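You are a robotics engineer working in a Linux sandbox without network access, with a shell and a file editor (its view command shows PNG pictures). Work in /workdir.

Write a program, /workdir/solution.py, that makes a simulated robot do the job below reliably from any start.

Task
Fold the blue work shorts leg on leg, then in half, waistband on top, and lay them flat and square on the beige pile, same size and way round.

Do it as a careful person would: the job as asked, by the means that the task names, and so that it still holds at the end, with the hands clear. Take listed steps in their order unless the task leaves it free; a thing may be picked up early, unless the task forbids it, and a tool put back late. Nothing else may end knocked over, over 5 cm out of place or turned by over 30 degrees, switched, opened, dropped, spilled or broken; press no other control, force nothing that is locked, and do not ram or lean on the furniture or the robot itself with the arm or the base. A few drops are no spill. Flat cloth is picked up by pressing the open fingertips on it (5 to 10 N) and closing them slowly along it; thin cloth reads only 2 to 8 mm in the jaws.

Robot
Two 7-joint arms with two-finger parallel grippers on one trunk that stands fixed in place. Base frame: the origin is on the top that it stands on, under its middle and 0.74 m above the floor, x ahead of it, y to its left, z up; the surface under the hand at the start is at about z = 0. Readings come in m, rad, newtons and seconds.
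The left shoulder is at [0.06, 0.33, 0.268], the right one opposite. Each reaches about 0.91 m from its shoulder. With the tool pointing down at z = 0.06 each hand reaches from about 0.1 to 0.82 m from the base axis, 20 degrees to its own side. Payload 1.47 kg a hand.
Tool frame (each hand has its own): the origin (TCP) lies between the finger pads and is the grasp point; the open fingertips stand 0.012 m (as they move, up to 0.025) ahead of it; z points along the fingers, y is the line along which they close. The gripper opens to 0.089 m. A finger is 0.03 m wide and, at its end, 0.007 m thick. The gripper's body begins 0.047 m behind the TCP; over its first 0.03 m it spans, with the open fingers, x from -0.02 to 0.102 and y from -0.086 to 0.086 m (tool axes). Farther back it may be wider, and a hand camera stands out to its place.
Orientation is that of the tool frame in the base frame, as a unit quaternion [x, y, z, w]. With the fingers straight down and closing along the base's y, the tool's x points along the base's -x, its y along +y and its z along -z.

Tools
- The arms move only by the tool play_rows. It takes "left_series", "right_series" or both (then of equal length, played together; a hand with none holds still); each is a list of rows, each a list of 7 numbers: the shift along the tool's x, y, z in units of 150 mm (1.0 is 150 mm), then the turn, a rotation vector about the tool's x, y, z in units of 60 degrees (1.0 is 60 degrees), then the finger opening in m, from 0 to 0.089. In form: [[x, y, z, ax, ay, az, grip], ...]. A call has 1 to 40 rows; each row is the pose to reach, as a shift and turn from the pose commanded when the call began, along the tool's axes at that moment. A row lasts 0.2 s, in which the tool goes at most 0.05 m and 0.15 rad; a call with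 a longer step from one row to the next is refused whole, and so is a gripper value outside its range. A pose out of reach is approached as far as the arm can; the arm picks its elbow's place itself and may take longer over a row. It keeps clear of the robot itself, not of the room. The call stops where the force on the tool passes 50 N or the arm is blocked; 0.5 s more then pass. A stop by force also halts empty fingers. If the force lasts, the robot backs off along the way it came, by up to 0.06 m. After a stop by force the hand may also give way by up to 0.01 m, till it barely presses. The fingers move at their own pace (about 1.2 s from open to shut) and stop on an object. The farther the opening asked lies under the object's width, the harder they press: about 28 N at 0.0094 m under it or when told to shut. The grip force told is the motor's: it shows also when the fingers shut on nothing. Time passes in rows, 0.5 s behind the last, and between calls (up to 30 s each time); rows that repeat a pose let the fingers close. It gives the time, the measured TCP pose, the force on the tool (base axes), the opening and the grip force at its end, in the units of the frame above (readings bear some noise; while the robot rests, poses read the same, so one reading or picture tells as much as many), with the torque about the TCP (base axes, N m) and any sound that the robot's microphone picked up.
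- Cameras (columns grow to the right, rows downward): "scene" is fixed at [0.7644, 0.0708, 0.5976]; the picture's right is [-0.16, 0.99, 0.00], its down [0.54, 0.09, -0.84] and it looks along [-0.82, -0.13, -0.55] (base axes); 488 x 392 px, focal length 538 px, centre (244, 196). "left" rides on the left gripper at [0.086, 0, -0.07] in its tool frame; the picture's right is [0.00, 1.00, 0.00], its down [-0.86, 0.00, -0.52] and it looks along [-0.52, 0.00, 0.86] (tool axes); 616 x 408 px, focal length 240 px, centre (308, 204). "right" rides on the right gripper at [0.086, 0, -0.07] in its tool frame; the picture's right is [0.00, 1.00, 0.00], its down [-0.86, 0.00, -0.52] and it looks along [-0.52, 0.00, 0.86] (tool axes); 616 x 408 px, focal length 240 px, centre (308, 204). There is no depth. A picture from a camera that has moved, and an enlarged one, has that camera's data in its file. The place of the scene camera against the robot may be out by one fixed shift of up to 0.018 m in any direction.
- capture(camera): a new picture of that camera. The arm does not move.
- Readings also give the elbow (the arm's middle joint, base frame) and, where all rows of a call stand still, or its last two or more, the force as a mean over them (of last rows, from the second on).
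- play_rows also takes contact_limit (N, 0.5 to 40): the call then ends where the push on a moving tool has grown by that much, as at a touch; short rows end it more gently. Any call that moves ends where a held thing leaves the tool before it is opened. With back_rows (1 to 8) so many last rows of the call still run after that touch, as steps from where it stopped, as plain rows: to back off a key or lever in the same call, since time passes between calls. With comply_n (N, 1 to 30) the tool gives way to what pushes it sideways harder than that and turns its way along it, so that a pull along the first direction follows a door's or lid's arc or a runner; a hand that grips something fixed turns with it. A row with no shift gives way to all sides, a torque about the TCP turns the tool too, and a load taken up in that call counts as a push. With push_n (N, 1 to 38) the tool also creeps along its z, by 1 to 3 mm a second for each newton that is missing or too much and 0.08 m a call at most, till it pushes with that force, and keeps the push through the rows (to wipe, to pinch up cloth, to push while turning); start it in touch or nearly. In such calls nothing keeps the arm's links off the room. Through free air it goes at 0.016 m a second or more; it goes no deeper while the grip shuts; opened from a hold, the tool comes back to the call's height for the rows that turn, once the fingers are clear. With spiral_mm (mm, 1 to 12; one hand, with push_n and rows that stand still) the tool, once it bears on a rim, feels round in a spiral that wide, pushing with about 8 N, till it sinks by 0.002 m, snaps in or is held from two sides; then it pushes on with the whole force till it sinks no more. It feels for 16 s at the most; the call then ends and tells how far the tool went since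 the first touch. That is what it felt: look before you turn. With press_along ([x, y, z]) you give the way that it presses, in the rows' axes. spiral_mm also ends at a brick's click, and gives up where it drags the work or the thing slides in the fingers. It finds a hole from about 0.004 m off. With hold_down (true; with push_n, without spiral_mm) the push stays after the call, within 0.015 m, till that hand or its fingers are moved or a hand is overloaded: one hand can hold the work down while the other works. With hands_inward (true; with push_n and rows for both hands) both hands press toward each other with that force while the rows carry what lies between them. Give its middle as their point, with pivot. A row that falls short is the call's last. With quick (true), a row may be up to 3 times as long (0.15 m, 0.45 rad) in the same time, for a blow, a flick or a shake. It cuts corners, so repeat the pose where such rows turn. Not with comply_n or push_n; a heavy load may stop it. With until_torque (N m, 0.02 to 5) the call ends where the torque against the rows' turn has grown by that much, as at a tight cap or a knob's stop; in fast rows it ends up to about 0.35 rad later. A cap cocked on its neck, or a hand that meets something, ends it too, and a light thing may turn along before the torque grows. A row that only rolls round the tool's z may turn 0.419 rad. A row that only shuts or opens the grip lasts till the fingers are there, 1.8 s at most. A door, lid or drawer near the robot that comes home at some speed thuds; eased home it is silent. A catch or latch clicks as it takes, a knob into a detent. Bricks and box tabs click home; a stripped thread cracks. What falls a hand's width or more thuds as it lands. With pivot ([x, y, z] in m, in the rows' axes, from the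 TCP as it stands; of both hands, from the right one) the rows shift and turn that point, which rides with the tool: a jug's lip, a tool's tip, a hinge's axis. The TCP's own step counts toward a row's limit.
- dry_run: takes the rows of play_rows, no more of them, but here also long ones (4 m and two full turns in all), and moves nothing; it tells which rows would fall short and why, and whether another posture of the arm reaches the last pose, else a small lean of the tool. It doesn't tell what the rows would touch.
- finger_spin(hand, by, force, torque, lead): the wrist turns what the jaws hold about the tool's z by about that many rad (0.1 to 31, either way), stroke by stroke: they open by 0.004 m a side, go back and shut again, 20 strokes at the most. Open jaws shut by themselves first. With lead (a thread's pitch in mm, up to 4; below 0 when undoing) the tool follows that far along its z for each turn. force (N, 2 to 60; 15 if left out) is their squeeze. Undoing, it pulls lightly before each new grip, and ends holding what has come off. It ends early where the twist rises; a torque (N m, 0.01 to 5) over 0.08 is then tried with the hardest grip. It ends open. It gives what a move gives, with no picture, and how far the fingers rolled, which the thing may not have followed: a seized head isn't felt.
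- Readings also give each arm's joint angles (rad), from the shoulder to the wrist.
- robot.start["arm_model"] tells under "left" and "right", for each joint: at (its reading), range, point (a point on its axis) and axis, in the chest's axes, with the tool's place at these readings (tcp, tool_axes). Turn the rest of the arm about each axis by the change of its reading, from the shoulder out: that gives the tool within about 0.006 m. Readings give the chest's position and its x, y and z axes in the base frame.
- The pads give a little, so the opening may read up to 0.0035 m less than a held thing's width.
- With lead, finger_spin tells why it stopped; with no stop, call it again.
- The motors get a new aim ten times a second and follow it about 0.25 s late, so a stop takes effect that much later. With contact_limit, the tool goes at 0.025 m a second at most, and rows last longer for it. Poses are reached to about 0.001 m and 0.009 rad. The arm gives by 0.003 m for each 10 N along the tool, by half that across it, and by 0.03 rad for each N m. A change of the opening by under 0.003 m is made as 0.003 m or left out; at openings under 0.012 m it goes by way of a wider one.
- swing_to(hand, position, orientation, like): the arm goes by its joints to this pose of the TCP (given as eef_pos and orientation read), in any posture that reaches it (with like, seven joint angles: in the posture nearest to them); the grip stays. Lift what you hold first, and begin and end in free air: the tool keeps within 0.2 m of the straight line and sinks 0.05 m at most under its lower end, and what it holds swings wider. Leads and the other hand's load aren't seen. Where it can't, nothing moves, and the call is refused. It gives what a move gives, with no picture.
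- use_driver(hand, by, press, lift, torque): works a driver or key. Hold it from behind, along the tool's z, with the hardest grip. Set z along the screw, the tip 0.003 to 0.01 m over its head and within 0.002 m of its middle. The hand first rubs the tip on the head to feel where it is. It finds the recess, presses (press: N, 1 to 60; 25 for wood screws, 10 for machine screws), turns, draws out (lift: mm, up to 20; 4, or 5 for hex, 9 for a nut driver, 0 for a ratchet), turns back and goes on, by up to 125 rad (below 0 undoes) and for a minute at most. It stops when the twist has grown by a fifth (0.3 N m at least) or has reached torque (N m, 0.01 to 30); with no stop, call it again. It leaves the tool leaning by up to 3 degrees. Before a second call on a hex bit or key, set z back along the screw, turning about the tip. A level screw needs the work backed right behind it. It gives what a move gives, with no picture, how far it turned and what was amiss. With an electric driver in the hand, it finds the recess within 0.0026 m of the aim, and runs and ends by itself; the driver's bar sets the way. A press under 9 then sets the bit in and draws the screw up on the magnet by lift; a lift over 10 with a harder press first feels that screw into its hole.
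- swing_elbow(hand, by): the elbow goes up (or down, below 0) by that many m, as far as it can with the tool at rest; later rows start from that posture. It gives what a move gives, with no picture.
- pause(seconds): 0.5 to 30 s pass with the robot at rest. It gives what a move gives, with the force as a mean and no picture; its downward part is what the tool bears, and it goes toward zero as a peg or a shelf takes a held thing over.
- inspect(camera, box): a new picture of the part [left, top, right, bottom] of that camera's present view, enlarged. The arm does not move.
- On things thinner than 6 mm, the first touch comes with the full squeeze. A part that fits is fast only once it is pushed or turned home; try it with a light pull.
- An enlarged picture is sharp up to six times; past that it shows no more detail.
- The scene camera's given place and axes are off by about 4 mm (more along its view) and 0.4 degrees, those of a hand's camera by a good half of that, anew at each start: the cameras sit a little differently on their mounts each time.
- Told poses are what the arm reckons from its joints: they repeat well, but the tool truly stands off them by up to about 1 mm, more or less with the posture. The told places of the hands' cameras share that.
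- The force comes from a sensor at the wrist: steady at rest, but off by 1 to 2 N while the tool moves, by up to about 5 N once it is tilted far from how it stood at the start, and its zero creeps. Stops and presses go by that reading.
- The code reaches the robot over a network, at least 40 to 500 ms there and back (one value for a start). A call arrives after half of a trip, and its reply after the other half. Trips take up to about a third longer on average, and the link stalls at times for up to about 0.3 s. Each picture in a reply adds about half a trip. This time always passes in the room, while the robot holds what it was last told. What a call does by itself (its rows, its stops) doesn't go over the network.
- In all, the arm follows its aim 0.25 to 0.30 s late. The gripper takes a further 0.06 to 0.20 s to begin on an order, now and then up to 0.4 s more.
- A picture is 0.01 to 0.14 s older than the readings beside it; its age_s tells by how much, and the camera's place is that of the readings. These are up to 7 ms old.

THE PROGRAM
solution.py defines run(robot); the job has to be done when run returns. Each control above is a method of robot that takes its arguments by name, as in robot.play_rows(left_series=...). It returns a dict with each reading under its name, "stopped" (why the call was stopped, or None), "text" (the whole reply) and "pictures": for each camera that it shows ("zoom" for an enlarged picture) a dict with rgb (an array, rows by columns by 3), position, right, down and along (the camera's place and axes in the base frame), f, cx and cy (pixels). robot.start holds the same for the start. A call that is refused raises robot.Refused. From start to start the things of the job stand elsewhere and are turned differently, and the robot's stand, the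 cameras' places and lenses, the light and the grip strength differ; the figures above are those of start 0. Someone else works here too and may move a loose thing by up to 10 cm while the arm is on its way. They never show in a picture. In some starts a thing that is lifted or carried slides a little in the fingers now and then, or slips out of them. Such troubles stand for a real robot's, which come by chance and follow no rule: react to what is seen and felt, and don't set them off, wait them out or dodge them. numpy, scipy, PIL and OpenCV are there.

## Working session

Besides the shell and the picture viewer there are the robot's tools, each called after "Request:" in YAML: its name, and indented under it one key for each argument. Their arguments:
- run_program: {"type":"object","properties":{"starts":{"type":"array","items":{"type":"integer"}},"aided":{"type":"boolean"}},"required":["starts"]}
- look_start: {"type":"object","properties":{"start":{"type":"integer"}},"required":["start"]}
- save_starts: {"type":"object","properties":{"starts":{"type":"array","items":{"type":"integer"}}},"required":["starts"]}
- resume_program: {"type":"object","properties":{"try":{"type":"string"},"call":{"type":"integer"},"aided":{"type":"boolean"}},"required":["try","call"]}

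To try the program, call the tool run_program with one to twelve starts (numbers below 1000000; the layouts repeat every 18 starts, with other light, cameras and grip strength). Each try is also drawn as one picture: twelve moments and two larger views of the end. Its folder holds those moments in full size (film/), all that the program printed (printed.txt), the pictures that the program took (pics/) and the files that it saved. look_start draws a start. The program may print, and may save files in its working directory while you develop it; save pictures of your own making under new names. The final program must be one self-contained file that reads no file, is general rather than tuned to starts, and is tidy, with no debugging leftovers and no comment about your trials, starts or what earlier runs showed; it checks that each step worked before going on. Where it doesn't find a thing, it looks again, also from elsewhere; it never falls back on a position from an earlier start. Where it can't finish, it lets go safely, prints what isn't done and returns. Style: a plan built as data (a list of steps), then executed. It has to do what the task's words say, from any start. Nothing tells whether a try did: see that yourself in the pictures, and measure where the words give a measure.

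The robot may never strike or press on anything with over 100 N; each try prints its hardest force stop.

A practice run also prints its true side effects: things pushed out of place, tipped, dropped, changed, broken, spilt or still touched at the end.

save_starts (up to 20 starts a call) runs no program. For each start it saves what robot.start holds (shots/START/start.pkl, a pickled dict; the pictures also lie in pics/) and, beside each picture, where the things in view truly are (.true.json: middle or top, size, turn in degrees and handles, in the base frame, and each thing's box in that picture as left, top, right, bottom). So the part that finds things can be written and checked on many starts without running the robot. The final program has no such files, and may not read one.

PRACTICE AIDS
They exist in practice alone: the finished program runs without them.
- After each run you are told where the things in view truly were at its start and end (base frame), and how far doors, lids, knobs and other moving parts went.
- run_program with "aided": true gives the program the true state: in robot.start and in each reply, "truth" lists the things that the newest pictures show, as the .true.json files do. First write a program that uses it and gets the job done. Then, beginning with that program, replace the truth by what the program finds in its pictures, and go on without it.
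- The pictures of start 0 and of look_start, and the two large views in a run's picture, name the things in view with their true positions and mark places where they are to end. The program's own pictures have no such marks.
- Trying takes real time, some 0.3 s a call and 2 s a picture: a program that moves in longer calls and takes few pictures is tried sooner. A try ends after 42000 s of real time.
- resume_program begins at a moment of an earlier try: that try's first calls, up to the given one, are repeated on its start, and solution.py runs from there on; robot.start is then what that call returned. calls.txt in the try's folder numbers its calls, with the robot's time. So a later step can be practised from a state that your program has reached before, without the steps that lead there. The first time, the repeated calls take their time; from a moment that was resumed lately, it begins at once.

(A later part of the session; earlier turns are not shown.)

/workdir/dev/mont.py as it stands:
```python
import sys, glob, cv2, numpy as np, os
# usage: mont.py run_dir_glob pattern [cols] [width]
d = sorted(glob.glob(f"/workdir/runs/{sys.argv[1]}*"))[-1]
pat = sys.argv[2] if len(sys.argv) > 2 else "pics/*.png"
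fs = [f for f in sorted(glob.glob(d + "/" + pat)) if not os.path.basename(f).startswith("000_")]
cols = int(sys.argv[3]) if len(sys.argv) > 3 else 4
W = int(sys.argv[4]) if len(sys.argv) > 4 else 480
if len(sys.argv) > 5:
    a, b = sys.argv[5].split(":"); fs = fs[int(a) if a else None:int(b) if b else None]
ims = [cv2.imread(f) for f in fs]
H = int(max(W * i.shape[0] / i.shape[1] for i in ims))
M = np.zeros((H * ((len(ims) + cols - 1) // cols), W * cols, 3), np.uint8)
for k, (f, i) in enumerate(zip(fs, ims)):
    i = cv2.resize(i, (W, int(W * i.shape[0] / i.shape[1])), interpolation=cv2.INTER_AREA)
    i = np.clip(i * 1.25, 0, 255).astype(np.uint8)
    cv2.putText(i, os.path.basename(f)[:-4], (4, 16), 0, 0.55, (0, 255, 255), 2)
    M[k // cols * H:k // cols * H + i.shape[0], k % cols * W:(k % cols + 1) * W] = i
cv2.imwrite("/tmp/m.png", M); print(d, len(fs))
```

View /tmp/m.png

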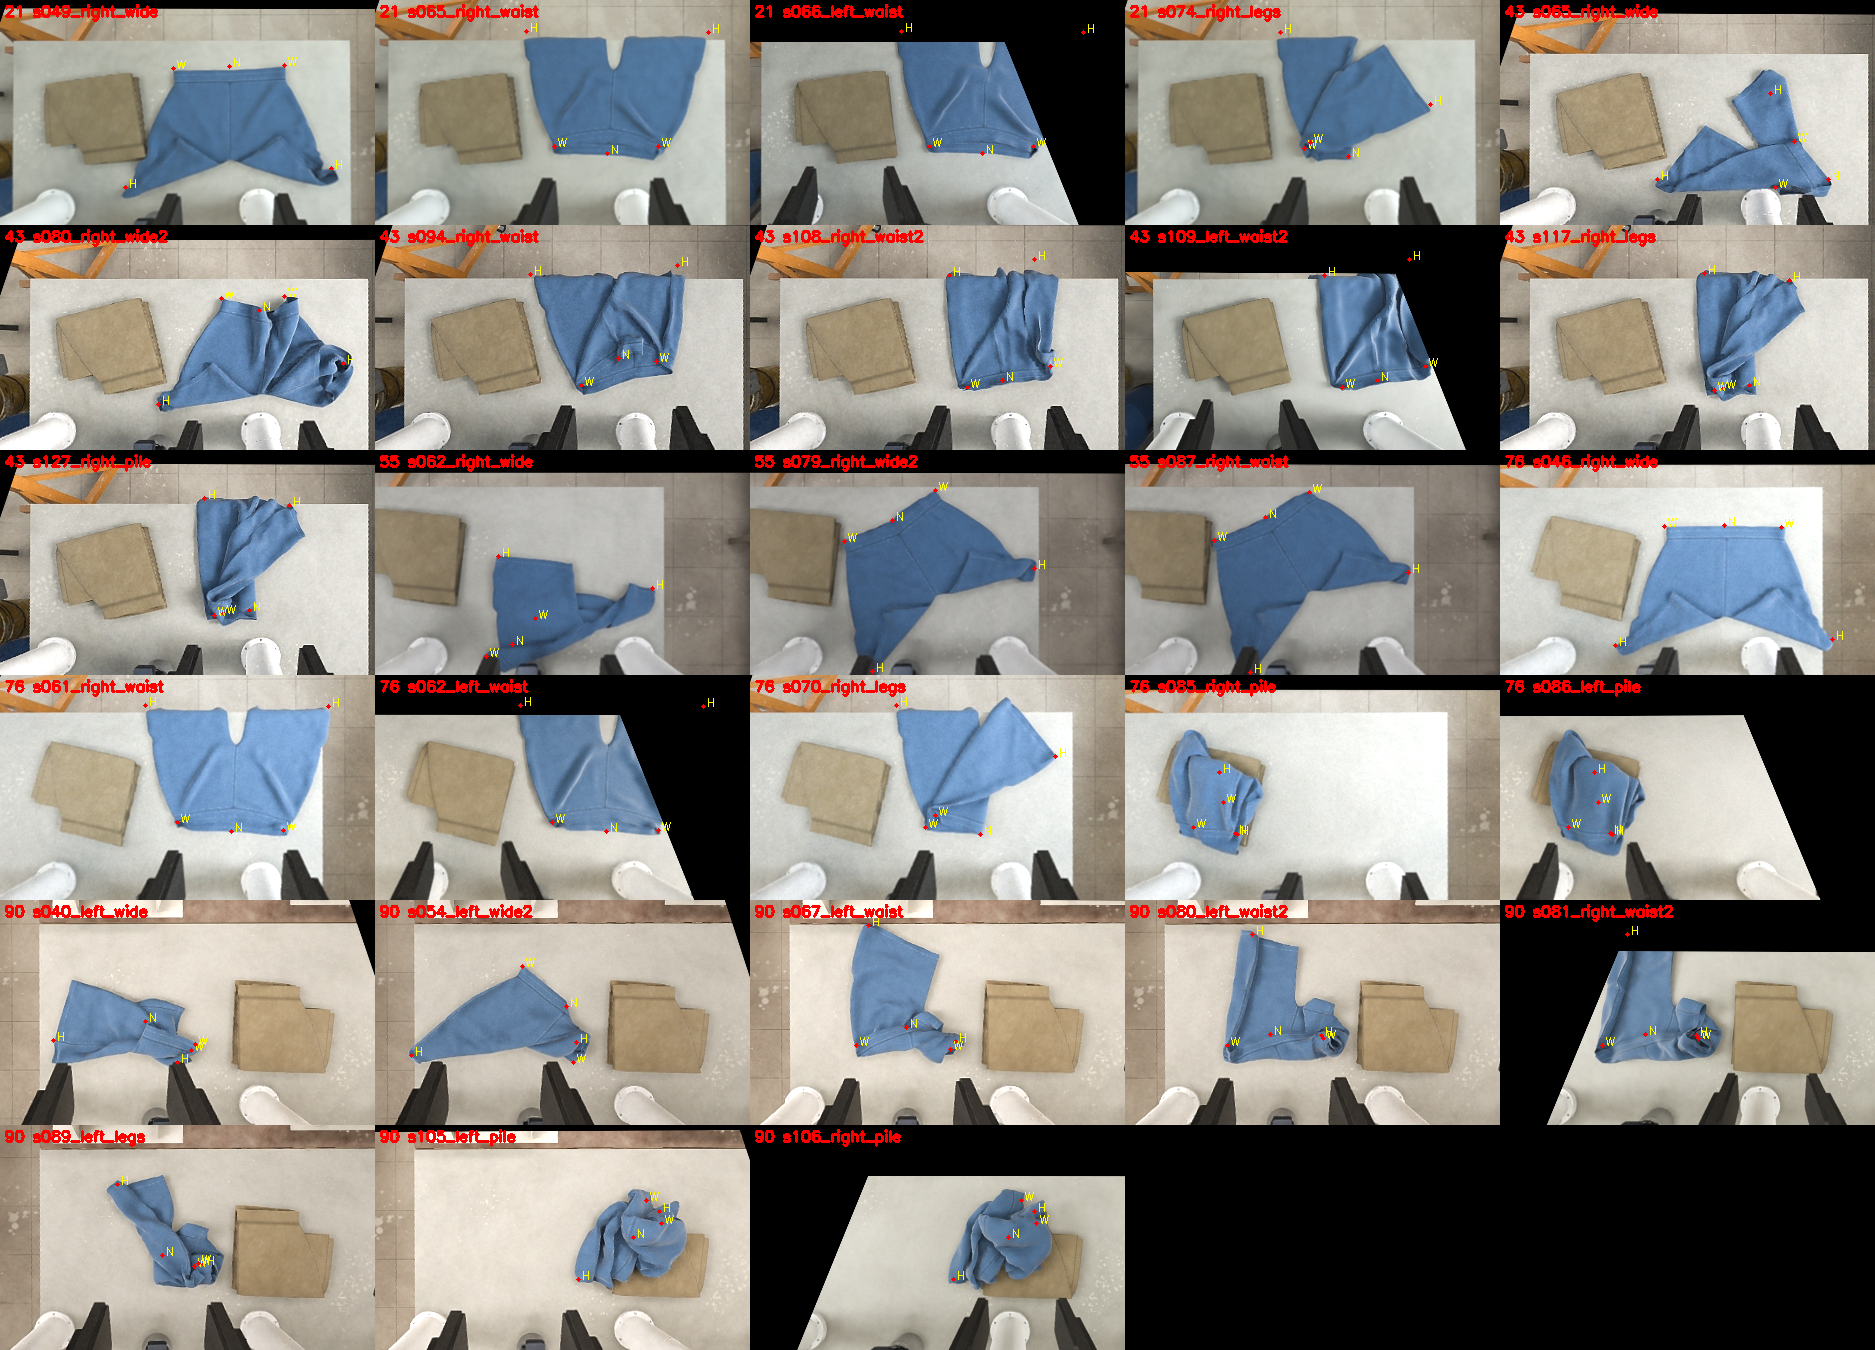

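```bash
cd /workdir; YR="(-0.65,0.45)" COLS=2 python3 dev/tops.py 011 "right_wide,right_waist,right_legs,left_pile" 0.0012 76; cp /tmp/m.png /tmp/a.png; python3 dev/mont.py 011_start76 's0[1-8]*.png' 4 480; cat runs/011_start76/log.txt | cut -c1-260 | sed -n 5,140p
```

```text
/workdir/runs/011_start76 15
[4 t7.2] pic s004_right_round {'own_corners': [[0.311, -0.172, 0.002], [0.305, -0.296, 0.001], [0.307, -0.239, 0.013], [0.262, -0.204, 0.001]], 'neck': [0.313, -0.351, 0.034], 'lies_open': 0.24, 'top_z': 0.086}
[4 t7.2] round [0.251 0.015] [0.698 1.11 ] [0.349 0.232] [ 0.97  -0.242] 1 [ 0.34 -0.22] {'left': (array([-0.,  1.]), np.float64(0.49000000000001337))}
[5 t10.5]   . swing_to  l p[0.34  0.203 0.382] F[-0.3, 0.2, -0.3] w0.0888 q[-0.18 -0.83  0.4   2.26  0.26  1.44  0.13] 
[5 t10.5] == pick
[6 t12.7]   . swing_to  r p[ 0.267 -0.082  0.2  ] F[-0.2, -0.1, 0.1] w0.0888 q[ 0.85 -0.48  0.03  2.57  0.01  1.04 -0.01] 
[7 t14.0]   . play_rows 2 r p[ 0.268 -0.083  0.1  ] F[-0.3, 0.5, -0.3] w0.0499 q[ 0.83 -0.28  0.04  2.74  0.02  0.68 -0.02] 
[7 t14.0]   .. right joints allow a turn about the tool's z of: [3.84, -3.84]
[8 t15.4]   . play_rows 3 r p[ 0.267 -0.083  0.039] F[-0.3, 0.2, 0.7] w0.0499 q[ 0.82 -0.07  0.05  2.78  0.01  0.44 -0.  ] 
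[8 t15.4]   .. right joints allow a turn about the tool's z of: [3.142, -2.967]
[9 t23.3]   . play_rows 5 r p[ 0.268 -0.082  0.031] F[0.6, -0.4, 5.0] w0.0051 q[ 0.82 -0.04  0.06  2.78  0.    0.39  0.  ] 
[9 t23.3]   .. right joints allow a turn about the tool's z of: [2.967, -2.967]
[9 t23.3] pinch {'right': (array([ 0.268, -0.082,  0.031]), array(0.005))}
[10 t27.9]   . play_rows 16 r p[ 0.401 -0.196  0.797] F[-0.8, 0.0, -2.3] w0.0032 q[ 0.59 -0.37 -0.09  1.11 -0.13  1.4   0.06] 
[10 t27.9]   .. right joints allow a turn about the tool's z of: [3.142, -3.316]
[10 t27.9] == tipA
[11 t29.4]   . swing_elbow 0.015254266131562999 l p[0.341 0.202 0.383] F[0.1, 0.1, -0.4] w0.0888 q[ 0.07 -0.76  0.26  2.27  0.12  1.41  0.27] 
[12 t32.0]   . play_rows 9 l p[0.611 0.064 0.397] F[-0.5, -0.3, -0.7] w0.0888 q[-0.02  0.28  0.13  1.63  1.26  1.36  1.29] 
[12 t32.0]   .. left joints allow a turn about the tool's z of: [4.363, -1.745]
[13 t32.0] pic s013_left_tipA {'own_corners': [[0.459, -0.122, 0.573], [0.408, -0.107, 0.224], [0.375, -0.239, 0.32], [0.384, -0.103, 0.605]], 'neck': [0.317, -0.186, 0.497], 'lies_open': 0.11, 'top_z': 0.794}
[14 t34.4]   . play_rows 4 l p[0.359 0.062 0.396] F[-0.5, -0.4, -0.6] w0.0888 q[ 0.   -0.6   0.13  2.52  1.38  1.38  1.26] 
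[14 t34.4]   .. left joints allow a turn about the tool's z of: [4.363, -1.745]
[15 t34.4] pic s015_left_tipA {'own_corners': [[0.461, -0.123, 0.573], [0.418, -0.104, 0.224], [0.373, -0.24, 0.32], [0.386, -0.104, 0.605]], 'neck': [0.318, -0.183, 0.496], 'lies_open': 0.11, 'top_z': 0.794}
[15 t34.4] tip1 [ 0.368 -0.178  0.215]
[16 t37.6]   . play_rows 5 l p[ 0.367 -0.037  0.235] F[-0.5, -0.3, -0.8] w0.0888 q[ 0.19 -0.11  0.29  2.57  1.82  1.13  0.69] 
[16 t37.6]   .. left joints allow a turn about the tool's z of: [3.665, -2.269]
[17 t37.6] pic s017_left_tipA {'own_corners': [[0.462, -0.124, 0.572], [0.423, -0.109, 0.223], [0.376, -0.244, 0.32], [0.382, -0.105, 0.604]], 'neck': [0.318, -0.189, 0.495], 'lies_open': 0.11, 'top_z': 0.794}
[17 t37.6] tip2 [ 0.4   -0.117  0.23 ]
[18 t40.3]   . swing_elbow -0.033366652210991776 l p[ 0.368 -0.038  0.236] F[-0.6, -0.4, -0.7] w0.0888 q[-0.89 -0.49  1.3   2.6   1.98  1.52  0.81] 
[19 t42.4]   . play_rows 6 l p[ 0.4   -0.119  0.256] F[-0.8, 0.0, -0.8] w0.0888 q[-1.09 -0.47  1.62  2.35  2.09  1.36  0.9 ] 
[19 t42.4]   .. left joints allow a turn about the tool's z of: [2.793, -2.269]
[20 t46.0]   . play_rows 1 l p[ 0.4   -0.119  0.255] F[-0.6, -0.1, -0.3] w0.004 q[-1.09 -0.47  1.62  2.35  2.09  1.36  0.9 ] 
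[20 t46.0]   .. left joints allow a turn about the tool's z of: [2.793, -2.269]
[20 t46.0] took 0.004
[21 t47.5]   . swing_elbow 0.01810599777042421 l p[ 0.4   -0.119  0.255] F[-0.6, 0.1, -0.5] w0.004 q[-1.14 -0.3   1.72  2.34  2.02  1.22  0.83] 
[22 t52.5]   . play_rows 20 l p[ 0.341 -0.18   0.816] F[-0.7, -0.5, -2.1] w0.004 q[-1.08 -0.9   0.82  1.29  2.03  1.08 -0.33] r p[ 0.341 -0.399  0.6  ] F[-0.2, 0.3, -0.8] w0.0032 q[ 0.14 -0.08 -0.74  1.02  0.56  2.4   1.14] 
[22 t52.5]   .. left joints allow a turn about the tool's z of: [3.316, -3.316] | right joints allow a turn about the tool's z of: [1.92, -5.585]
[23 t54.3]   . swing_elbow 0.07521369050356769 l p[ 0.34  -0.18   0.816] F[-0.3, -0.6, -2.3] w0.004 q[-0.54 -0.37  1.19  1.28  1.21  0.5  -0.35] 
[24 t55.8]   . play_rows 3 l p[ 0.332 -0.204  0.86 ] F[-0.7, -0.3, -2.1] w0.004 q[-0.96 -0.4   1.54  1.01  1.07  0.5  -0.52] r p[ 0.332 -0.416  0.61 ] F[-0.2, 0.2, -0.6] w0.0032 q[ 0.02  0.02 -0.87  0.93  0.77  2.54  1.3 ] 
[24 t55.8]   .. left joints allow a turn about the tool's z of: [2.793, -3.491] | right joints allow a turn about the tool's z of: [1.745, -4.363]
[25 t58.1]   . play_rows 1 r p[ 0.333 -0.415  0.609] F[-0.5, -0.1, 0.1] w0.0888 q[ 0.03  0.01 -0.86  0.94  0.76  2.53  1.3 ] 
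[25 t58.1]   .. right joints allow a turn about the tool's z of: [1.745, -4.363]
[25 t58.1] == tipB
[26 t60.8]   . play_rows 5 r p[ 0.536 -0.483  0.331] F[-0.5, -0.1, 0.4] w0.0888 q[-0.29  0.71 -0.72  1.25  1.27  2.35  0.85] 
[26 t60.8]   .. right joints allow a turn about the tool's z of: [2.094, -4.014]
[27 t60.8] pic s027_right_tipB {'own_corners': [[0.316, -0.211, 0.19], [0.321, -0.22, 0.886], [0.454, -0.214, 0.47], [0.36, -0.202, 0.226]], 'neck': [0.348, -0.318, 0.366], 'lies_open': 0.12, 'top_z': 0.889}
[28 t63.0]   . play_rows 4 r p[ 0.288 -0.484  0.33 ] F[-1.6, 0.2, 0.9] w0.0888 q[-0.16  0.13 -0.98  1.96  0.61  2.28  0.46] 
[28 t63.0]   .. right joints allow a turn about the tool's z of: [3.142, -3.491]
[29 t63.0] pic s029_right_tipB {'own_corners': [[0.323, -0.239, 0.19], [0.321, -0.22, 0.886], [0.424, -0.268, 0.463], [0.371, -0.234, 0.228]], 'neck': [0.286, -0.309, 0.371], 'lies_open': 0.11, 'top_z': 0.889}
[29 t63.0] tip1 [ 0.274 -0.152  0.18 ]
[30 t66.8]   . play_rows 7 r p[ 0.273 -0.294  0.198] F[-1.0, 0.3, 0.5] w0.0888 q[ 0.01 -0.2  -0.8   2.71  0.7   1.68  0.49] 
[30 t66.8]   .. right joints allow a turn about the tool's z of: [2.618, -4.887]
[31 t66.8] pic s031_right_tipB {'own_corners': [[0.339, -0.22, 0.189], [0.321, -0.22, 0.886], [0.449, -0.277, 0.468], [0.389, -0.21, 0.229]], 'neck': [0.308, -0.299, 0.366], 'lies_open': 0.12, 'top_z': 0.889}
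[31 t66.8] tip2 [ 0.305 -0.236  0.195]
[32 t70.2]   . play_rows 6 r p[ 0.303 -0.232  0.22 ] F[-0.6, -0.4, 0.7] w0.0888 q[ 0.13 -0.35 -0.68  2.78  0.9   1.54  0.65] 
[32 t70.2]   .. right joints allow a turn about the tool's z of: [2.443, -5.061]
[33 t76.1]   . play_rows 1 r p[ 0.304 -0.232  0.22 ] F[-0.8, -0.1, 1.1] w0.0048 q[ 0.13 -0.35 -0.68  2.78  0.9   1.54  0.65] 
[33 t76.1]   .. right joints allow a turn about the tool's z of: [2.443, -5.061]
[33 t76.1] took 0.0048
[33 t76.1] span 0.6414811688584474
[33 t76.1] == wide
[33 t76.1] place (np.float64(0.5851657770784069), (array([ 0.14, -0.22]), array([1., 0.])))
[34 t81.4]   . play_rows 16 l p[0.379 0.051 0.46 ] F[-0.1, -0.3, -1.6] w0.004 q[-0.9  -0.44  1.17  1.44  0.42  1.86  1.17] r p[ 0.38  -0.49   0.461] F[-0.2, 0.4, -1.4] w0.0045 q[ 0.13 -0.35 -0.43  1.68 -0.15  1.78  0.49] 
[34 t81.4]   .. left joints allow a turn about the tool's z of: [4.538, -2.443] | right joints allow a turn about the tool's z of: [2.618, -4.538]
[35 t83.3]   . play_rows 1 l p[0.38  0.063 0.46 ] F[-0.2, -0.9, -1.3] w0.004 q[-0.86 -0.44  1.12  1.47  0.41  1.85  1.14] r p[ 0.38  -0.503  0.46 ] F[-0.1, 0.6, -1.1] w0.0045 q[ 0.12 -0.34 -0.46  1.66 -0.14  1.78  0.45] 
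[35 t83.3]   .. left joints allow a turn about the tool's z of: [4.363, -2.443] | right joints allow a turn about the tool's z of: [2.793, -4.538]
[35 t83.3] stretch 0.28324058442922373 0.75 0.35
[36 t84.3]   . play_rows 1 l p[0.379 0.075 0.46 ] F[-0.5, -1.4, -1.6] w0.004 q[-0.83 -0.46  1.06  1.5   0.41  1.85  1.1 ] r p[ 0.381 -0.516  0.46 ] F[-0.2, 1.2, -1.0] w0.0045 q[ 0.12 -0.31 -0.48  1.64 -0.15  1.78  0.42] 
[36 t84.3]   .. left joints allow a turn about the tool's z of: [4.363, -2.443] | right joints allow a turn about the tool's z of: [2.793, -4.363]
[36 t84.3] stretch 0.29574058442922374 1.2999999999999998 0.35
[37 t85.5]   . play_rows 1 l p[0.38  0.088 0.46 ] F[-0.3, -1.8, -1.4] w0.004 q[-0.81 -0.46  1.01  1.52  0.41  1.86  1.07] r p[ 0.379 -0.528  0.46 ] F[0.1, 1.6, -1.1] w0.0045 q[ 0.11 -0.3  -0.51  1.62 -0.14  1.78  0.39] 
[37 t85.5]   .. left joints allow a turn about the tool's z of: [4.363, -2.618] | right joints allow a turn about the tool's z of: [2.793, -4.363]
[37 t85.5] stretch 0.30824058442922375 1.7000000000000002 0.35
[38 t86.6]   . play_rows 1 l p[0.38  0.101 0.46 ] F[-0.2, -2.6, -1.4] w0.004 q[-0.79 -0.48  0.96  1.55  0.41  1.86  1.05] r p[ 0.381 -0.541  0.461] F[-0.5, 2.8, -1.2] w0.0048 q[ 0.1  -0.27 -0.53  1.6  -0.14  1.78  0.35] 
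[38 t86.6]   .. left joints allow a turn about the tool's z of: [4.363, -2.618] | right joints allow a turn about the tool's z of: [2.793, -4.363]
[38 t86.6] stretch 0.32074058442922376 2.7 0.35
[39 t88.9]   . play_rows 7 l p[0.6   0.096 0.43 ] F[-0.4, -2.1, -1.7] w0.004 q[-2.   -0.54  1.92  1.08  0.56  1.63  0.93] r p[ 0.6   -0.535  0.429] F[-0.2, 2.3, -0.5] w0.0045 q[ 0.02  0.35 -0.55  1.1   0.2   1.59  0.33] 
[39 t88.9]   .. left joints allow a turn about the tool's z of: [4.189, -2.269] | right joints allow a turn about the tool's z of: [2.967, -3.491]
[40 t93.7]   . play_rows 18 l p[0.14  0.096 0.038] F[0.9, -1.5, 2.3] w0.004 q[-1.37  0.37  2.47  3.   -0.49  0.5   2.37] r p[ 0.14  -0.536  0.036] F[0.6, 1.6, 0.6] w0.0048 q[-0.42 -0.5  -0.98  2.98 -0.68  0.71  0.06] 
[40 t93.7]   .. left joints allow a turn about the tool's z of: [1.047, -0.873] | right joints allow a turn about the tool's z of: [3.316, -3.491]
[41 t95.6]   . play_rows 1 l p[0.14  0.096 0.037] F[-0.3, 0.1, -0.2] w0.0499 q[-1.37  0.37  2.46  3.   -0.49  0.5   2.37] r p[ 0.141 -0.536  0.036] F[-0.3, 0.3, 0.2] w0.0496 q[-0.42 -0.5  -0.98  2.98 -0.68  0.71  0.06] 
[41 t95.6]   .. left joints allow a turn about the tool's z of: [1.047, -0.873] | right joints allow a turn about the tool's z of: [3.316, -3.491]
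[42 t96.9]   . swing_elbow 0.006809120072447494 l p[0.14  0.096 0.037] F[-0.1, 0.1, -0.2] w0.0499 q[-1.45  0.35  2.57  3.   -0.41  0.49  2.32] 
[43 t99.2]   . play_rows 3 l p[0.141 0.096 0.14 ] F[-0.1, 0.2, -0.3] w0.0499 q[-1.49  0.75  2.7   2.88 -0.35  1.01  2.32] r p[ 0.141 -0.536  0.139] F[-0.3, -0.2, 0.2] w0.0496 q[-0.49 -0.9  -0.71  2.85 -0.54  1.23  0.08] 
[43 t99.2]   .. left joints allow a turn about the tool's z of: [6.109, -0.873] | right joints allow a turn about the tool's z of: [4.538, -3.84]
[44 t103.0]   . swing_to  l p[0.34  0.202 0.383] F[0.0, 0.1, -0.3] w0.0499 q[-0.17 -0.82  0.4   2.26  0.26  1.44  0.14] 
[45 t105.8]   . swing_to  r p[ 0.296 -0.22   0.589] F[0.1, 0.5, 0.4] w0.0496 q[ 0.61 -0.54 -0.    1.49 -0.17  1.96  0.52] 
[46 t105.8] pic s046_right_wide {'own_corners': [[0.115, -0.564, -0.007], [0.096, 0.13, 0.016], [0.474, -0.027, 0.006], [0.471, -0.401, 0.018]], 'neck': [0.478, -0.22, 0.002], 'lies_open': 0.71, 'top_z': 0.028}
[46 t105.8] held were ['H', 'H'] [np.float64(0.052840452302608636), np.float64(0.03414674820086683)]
[46 t105.8] == waist
[47 t107.9]   . swing_elbow -0.04246110985359114 l p[0.34  0.202 0.383] F[-0.2, 0.2, -0.1] w0.0499 q[-0.58 -0.99  0.57  2.23  0.51  1.57 -0.13] 
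[48 t110.5]   . play_rows 7 l p[ 0.46  -0.043  0.1  ] F[0.0, 0.0, -0.1] w0.0499 q[-1.47 -0.74  2.04  1.85  0.77  1.05 -0.49] r p[ 0.456 -0.389  0.1  ] F[-0.5, -0.2, 0.0] w0.0496 q[ 1.12 -0.07 -1.27  2.47 -0.1   0.69 -0.95] 
[48 t110.5]   .. left joints allow a turn about the tool's z of: [2.967, -3.665] | right joints allow a turn about the tool's z of: [4.014, -2.793]
[49 t112.0]   . play_rows 3 l p[ 0.462 -0.041  0.034] F[0.1, 0.1, 0.1] w0.0499 q[-1.54 -0.85  2.15  1.86  0.88  0.95 -0.56] r p[ 0.456 -0.388  0.033] F[-0.5, 0.1, 0.0] w0.0496 q[ 0.89  0.3  -0.98  2.49  0.51  0.54 -1.39] 
[49 t112.0]   .. left joints allow a turn about the tool's z of: [2.967, -3.665] | right joints allow a turn about the tool's z of: [3.316, -1.92]
[50 t116.7]   . play_rows 5 l p[ 0.461 -0.045  0.028] F[-1.8, -4.2, 6.0] w0.0032 q[-1.55 -0.86  2.16  1.86  0.91  0.93 -0.56] r p[ 0.457 -0.385  0.028] F[-1.2, 4.2, 5.7] w0.0032 q[ 0.86  0.33 -0.95  2.48  0.54  0.54 -1.41] 
[50 t116.7]   .. left joints allow a turn about the tool's z of: [2.967, -3.665] | right joints allow a turn about the tool's z of: [3.316, -1.92]
[50 t116.7] pinch {'left': (array([ 0.461, -0.045,  0.028]), array(0.003)), 'right': (array([ 0.457, -0.385,  0.028]), array(0.003))}
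[50 t116.7] place (np.float64(0.43041842454999), (array([ 0.26, -0.24]), array([1., 0.])))
[51 t121.0]   . play_rows 14 l p[ 0.461 -0.102  0.576] F[0.2, -0.2, -2.0] w0.0029 q[-1.32 -0.39  1.67  1.08  0.58  1.41 -0.04] r p[ 0.458 -0.38   0.579] F[-0.1, 0.1, -1.4] w0.0032 q[ 0.93 -0.17 -0.84  1.13 -0.18  1.92 -0.6 ] 
[51 t121.0]   .. left joints allow a turn about the tool's z of: [3.142, -3.142] | right joints allow a turn about the tool's z of: [3.665, -2.967]
[52 t122.2]   . play_rows 1 l p[ 0.46  -0.087  0.579] F[-0.1, -0.2, -1.7] w0.0029 q[-1.29 -0.36  1.64  1.1   0.55  1.43 -0.06] r p[ 0.46  -0.394  0.579] F[-0.5, -0.1, -1.1] w0.0032 q[ 0.91 -0.14 -0.89  1.11 -0.15  1.92 -0.64] 
[52 t122.2]   .. left joints allow a turn about the tool's z of: [3.142, -3.316] | right joints allow a turn about the tool's z of: [3.665, -2.793]
[52 t122.2] stretch 0.15250000000000002 0.05 0.15000000000000002
[53 t123.4]   . play_rows 1 l p[ 0.46  -0.075  0.581] F[-0.3, -0.9, -1.6] w0.0029 q[-1.3  -0.36  1.64  1.08  0.54  1.47 -0.05] r p[ 0.46  -0.404  0.58 ] F[-0.2, 0.4, -1.4] w0.0032 q[ 0.9  -0.13 -0.91  1.1  -0.15  1.93 -0.69] 
[53 t123.4]   .. left joints allow a turn about the tool's z of: [3.142, -3.316] | right joints allow a turn about the tool's z of: [3.665, -2.793]
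[53 t123.4] stretch 0.16500000000000004 0.65 0.15000000000000002
[54 t124.6]   . play_rows 1 l p[ 0.46  -0.065  0.58 ] F[-0.2, -4.0, -1.7] w0.0032 q[-1.27 -0.34  1.61  1.09  0.52  1.48 -0.07] r p[ 0.461 -0.415  0.581] F[-0.1, 3.9, -0.9] w0.0032 q[ 0.89 -0.14 -0.92  1.11 -0.15  1.91 -0.7 ] 
[54 t124.6]   .. left joints allow a turn about the tool's z of: [3.142, -3.316] | right joints allow a turn about the tool's z of: [3.84, -2.793]
[54 t124.6] stretch 0.17750000000000005 3.95 0.15000000000000002
[55 t127.0]   . play_rows 7 l p[ 0.68  -0.065  0.579] F[-0.3, -2.7, -1.7] w0.0029 q[-1.88 -0.6   1.94  1.06  0.91  0.81 -0.42] r p[ 0.679 -0.416  0.58 ] F[-0.6, 2.7, -1.1] w0.0032 q[ 0.65  0.29 -1.06  1.09  0.38  1.2  -0.91] 
[55 t127.0]   .. left joints allow a turn about the tool's z of: [2.793, -3.491] | right joints allow a turn about the tool's z of: [4.189, -2.269]
[56 t132.1]   . play_rows 21 l p[ 0.263 -0.065  0.039] F[1.2, -4.6, 1.2] w0.0032 q[-0.89 -0.61  2.    2.29  0.85  0.76 -0.1 ] r p[ 0.262 -0.408  0.037] F[0.9, 5.2, 1.0] w0.0032 q[ 0.4  -0.53 -0.99  2.99 -0.69  0.73 -0.51] 
[56 t132.1]   .. left joints allow a turn about the tool's z of: [3.491, -1.745] | right joints allow a turn about the tool's z of: [4.014, -2.967]
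[57 t134.9]   . play_rows 1 l p[ 0.264 -0.066  0.04 ] F[-0.1, 0.3, 0.1] w0.0504 q[-0.89 -0.61  2.    2.29  0.86  0.76 -0.1 ] r p[ 0.262 -0.407  0.037] F[-0.2, 0.2, 0.3] w0.0504 q[ 0.4  -0.53 -0.99  2.99 -0.69  0.73 -0.51] 
[57 t134.9]   .. left joints allow a turn about the tool's z of: [3.491, -1.745] | right joints allow a turn about the tool's z of: [4.014, -2.967]
[58 t136.4]   . play_rows 3 l p[ 0.261 -0.065  0.138] F[-0.2, -0.1, 0.0] w0.0504 q[-0.59 -0.49  1.61  2.24  0.6   0.97  0.06] r p[ 0.262 -0.41   0.139] F[-0.1, -0.4, 0.1] w0.0504 q[ 0.32 -0.91 -0.7   2.86 -0.53  1.24 -0.5 ] 
[58 t136.4]   .. left joints allow a turn about the tool's z of: [3.491, -1.92] | right joints allow a turn about the tool's z of: [4.712, -3.142]
[59 t138.8]   . swing_to  l p[0.339 0.202 0.383] F[-0.2, 0.0, -0.1] w0.0504 q[-0.17 -0.83  0.4   2.26  0.26  1.44  0.13] 
[60 t141.5]   . swing_to  r p[ 0.367 -0.24   0.589] F[-0.7, 0.1, 0.1] w0.0504 q[ 0.37 -0.4  -0.    1.41 -0.1   1.87  0.32] 
[61 t141.5] pic s061_right_waist {'own_corners': [[0.62, -0.55, -0.066], [0.623, 0.036, -0.092], [0.248, -0.069, 0.029], [0.221, -0.406, 0.013]], 'neck': [0.218, -0.24, 0.005], 'lies_open': 0.82, 'top_z': 0.031}
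[62 t141.5] pic s062_left_waist {'own_corners': [[0.62, -0.55, -0.066], [0.623, 0.036, -0.092], [0.248, -0.069, 0.029], [0.221, -0.406, 0.013]], 'neck': [0.218, -0.24, 0.005], 'lies_open': 0.82, 'top_z': 0.031}
[62 t141.5] == legs
[63 t145.4]   . play_rows 6 r p[ 0.238 -0.397  0.101] F[-0.3, 0.0, 0.2] w0.0504 q[-0.13 -0.75 -0.26  3.01 -0.21  1.03  0.82] 
[63 t145.4]   .. right joints allow a turn about the tool's z of: [3.142, -4.712]
[64 t147.7]   . play_rows 3 r p[ 0.237 -0.395  0.033] F[-0.1, 0.2, 0.4] w0.0504 q[-0.08 -0.36 -0.33  3.02 -0.18  0.72  0.78] 
[64 t147.7]   .. right joints allow a turn about the tool's z of: [2.443, -4.538]
[65 t155.6]   . play_rows 5 r p[ 0.237 -0.395  0.03 ] F[0.8, 1.9, 6.5] w0.0045 q[-0.08 -0.34 -0.34  3.02 -0.18  0.7   0.76] 
[65 t155.6]   .. right joints allow a turn about the tool's z of: [2.443, -4.538]
[65 t155.6] pinch {'right': (array([ 0.237, -0.395,  0.03 ]), array(0.004))}
[66 t161.1]   . play_rows 23 r p[ 0.26  -0.081  0.038] F[-0.3, -0.5, 0.4] w0.004 q[ 0.77 -0.07  0.13  2.78  0.04  0.44  0.02] 
[66 t161.1]   .. right joints allow a turn about the tool's z of: [2.967, -3.142]
[67 t163.0]   . play_rows 1 r p[ 0.26  -0.082  0.038] F[-0.6, 0.1, 0.5] w0.0496 q[ 0.77 -0.07  0.13  2.78  0.04  0.44  0.02] 
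[67 t163.0]   .. right joints allow a turn about the tool's z of: [2.967, -3.142]
[68 t164.4]   . play_rows 3 r p[ 0.26  -0.081  0.14 ] F[-0.2, -0.2, 0.0] w0.0496 q[ 0.77 -0.39  0.12  2.69  0.07  0.84 -0.01] 
[68 t164.4]   .. right joints allow a turn about the tool's z of: [3.84, -4.014]
[69 t166.9]   . swing_to  r p[ 0.366 -0.241  0.589] F[-0.2, 0.2, 0.3] w0.0496 q[ 0.35 -0.4   0.01  1.41 -0.1   1.87  0.32] 
```

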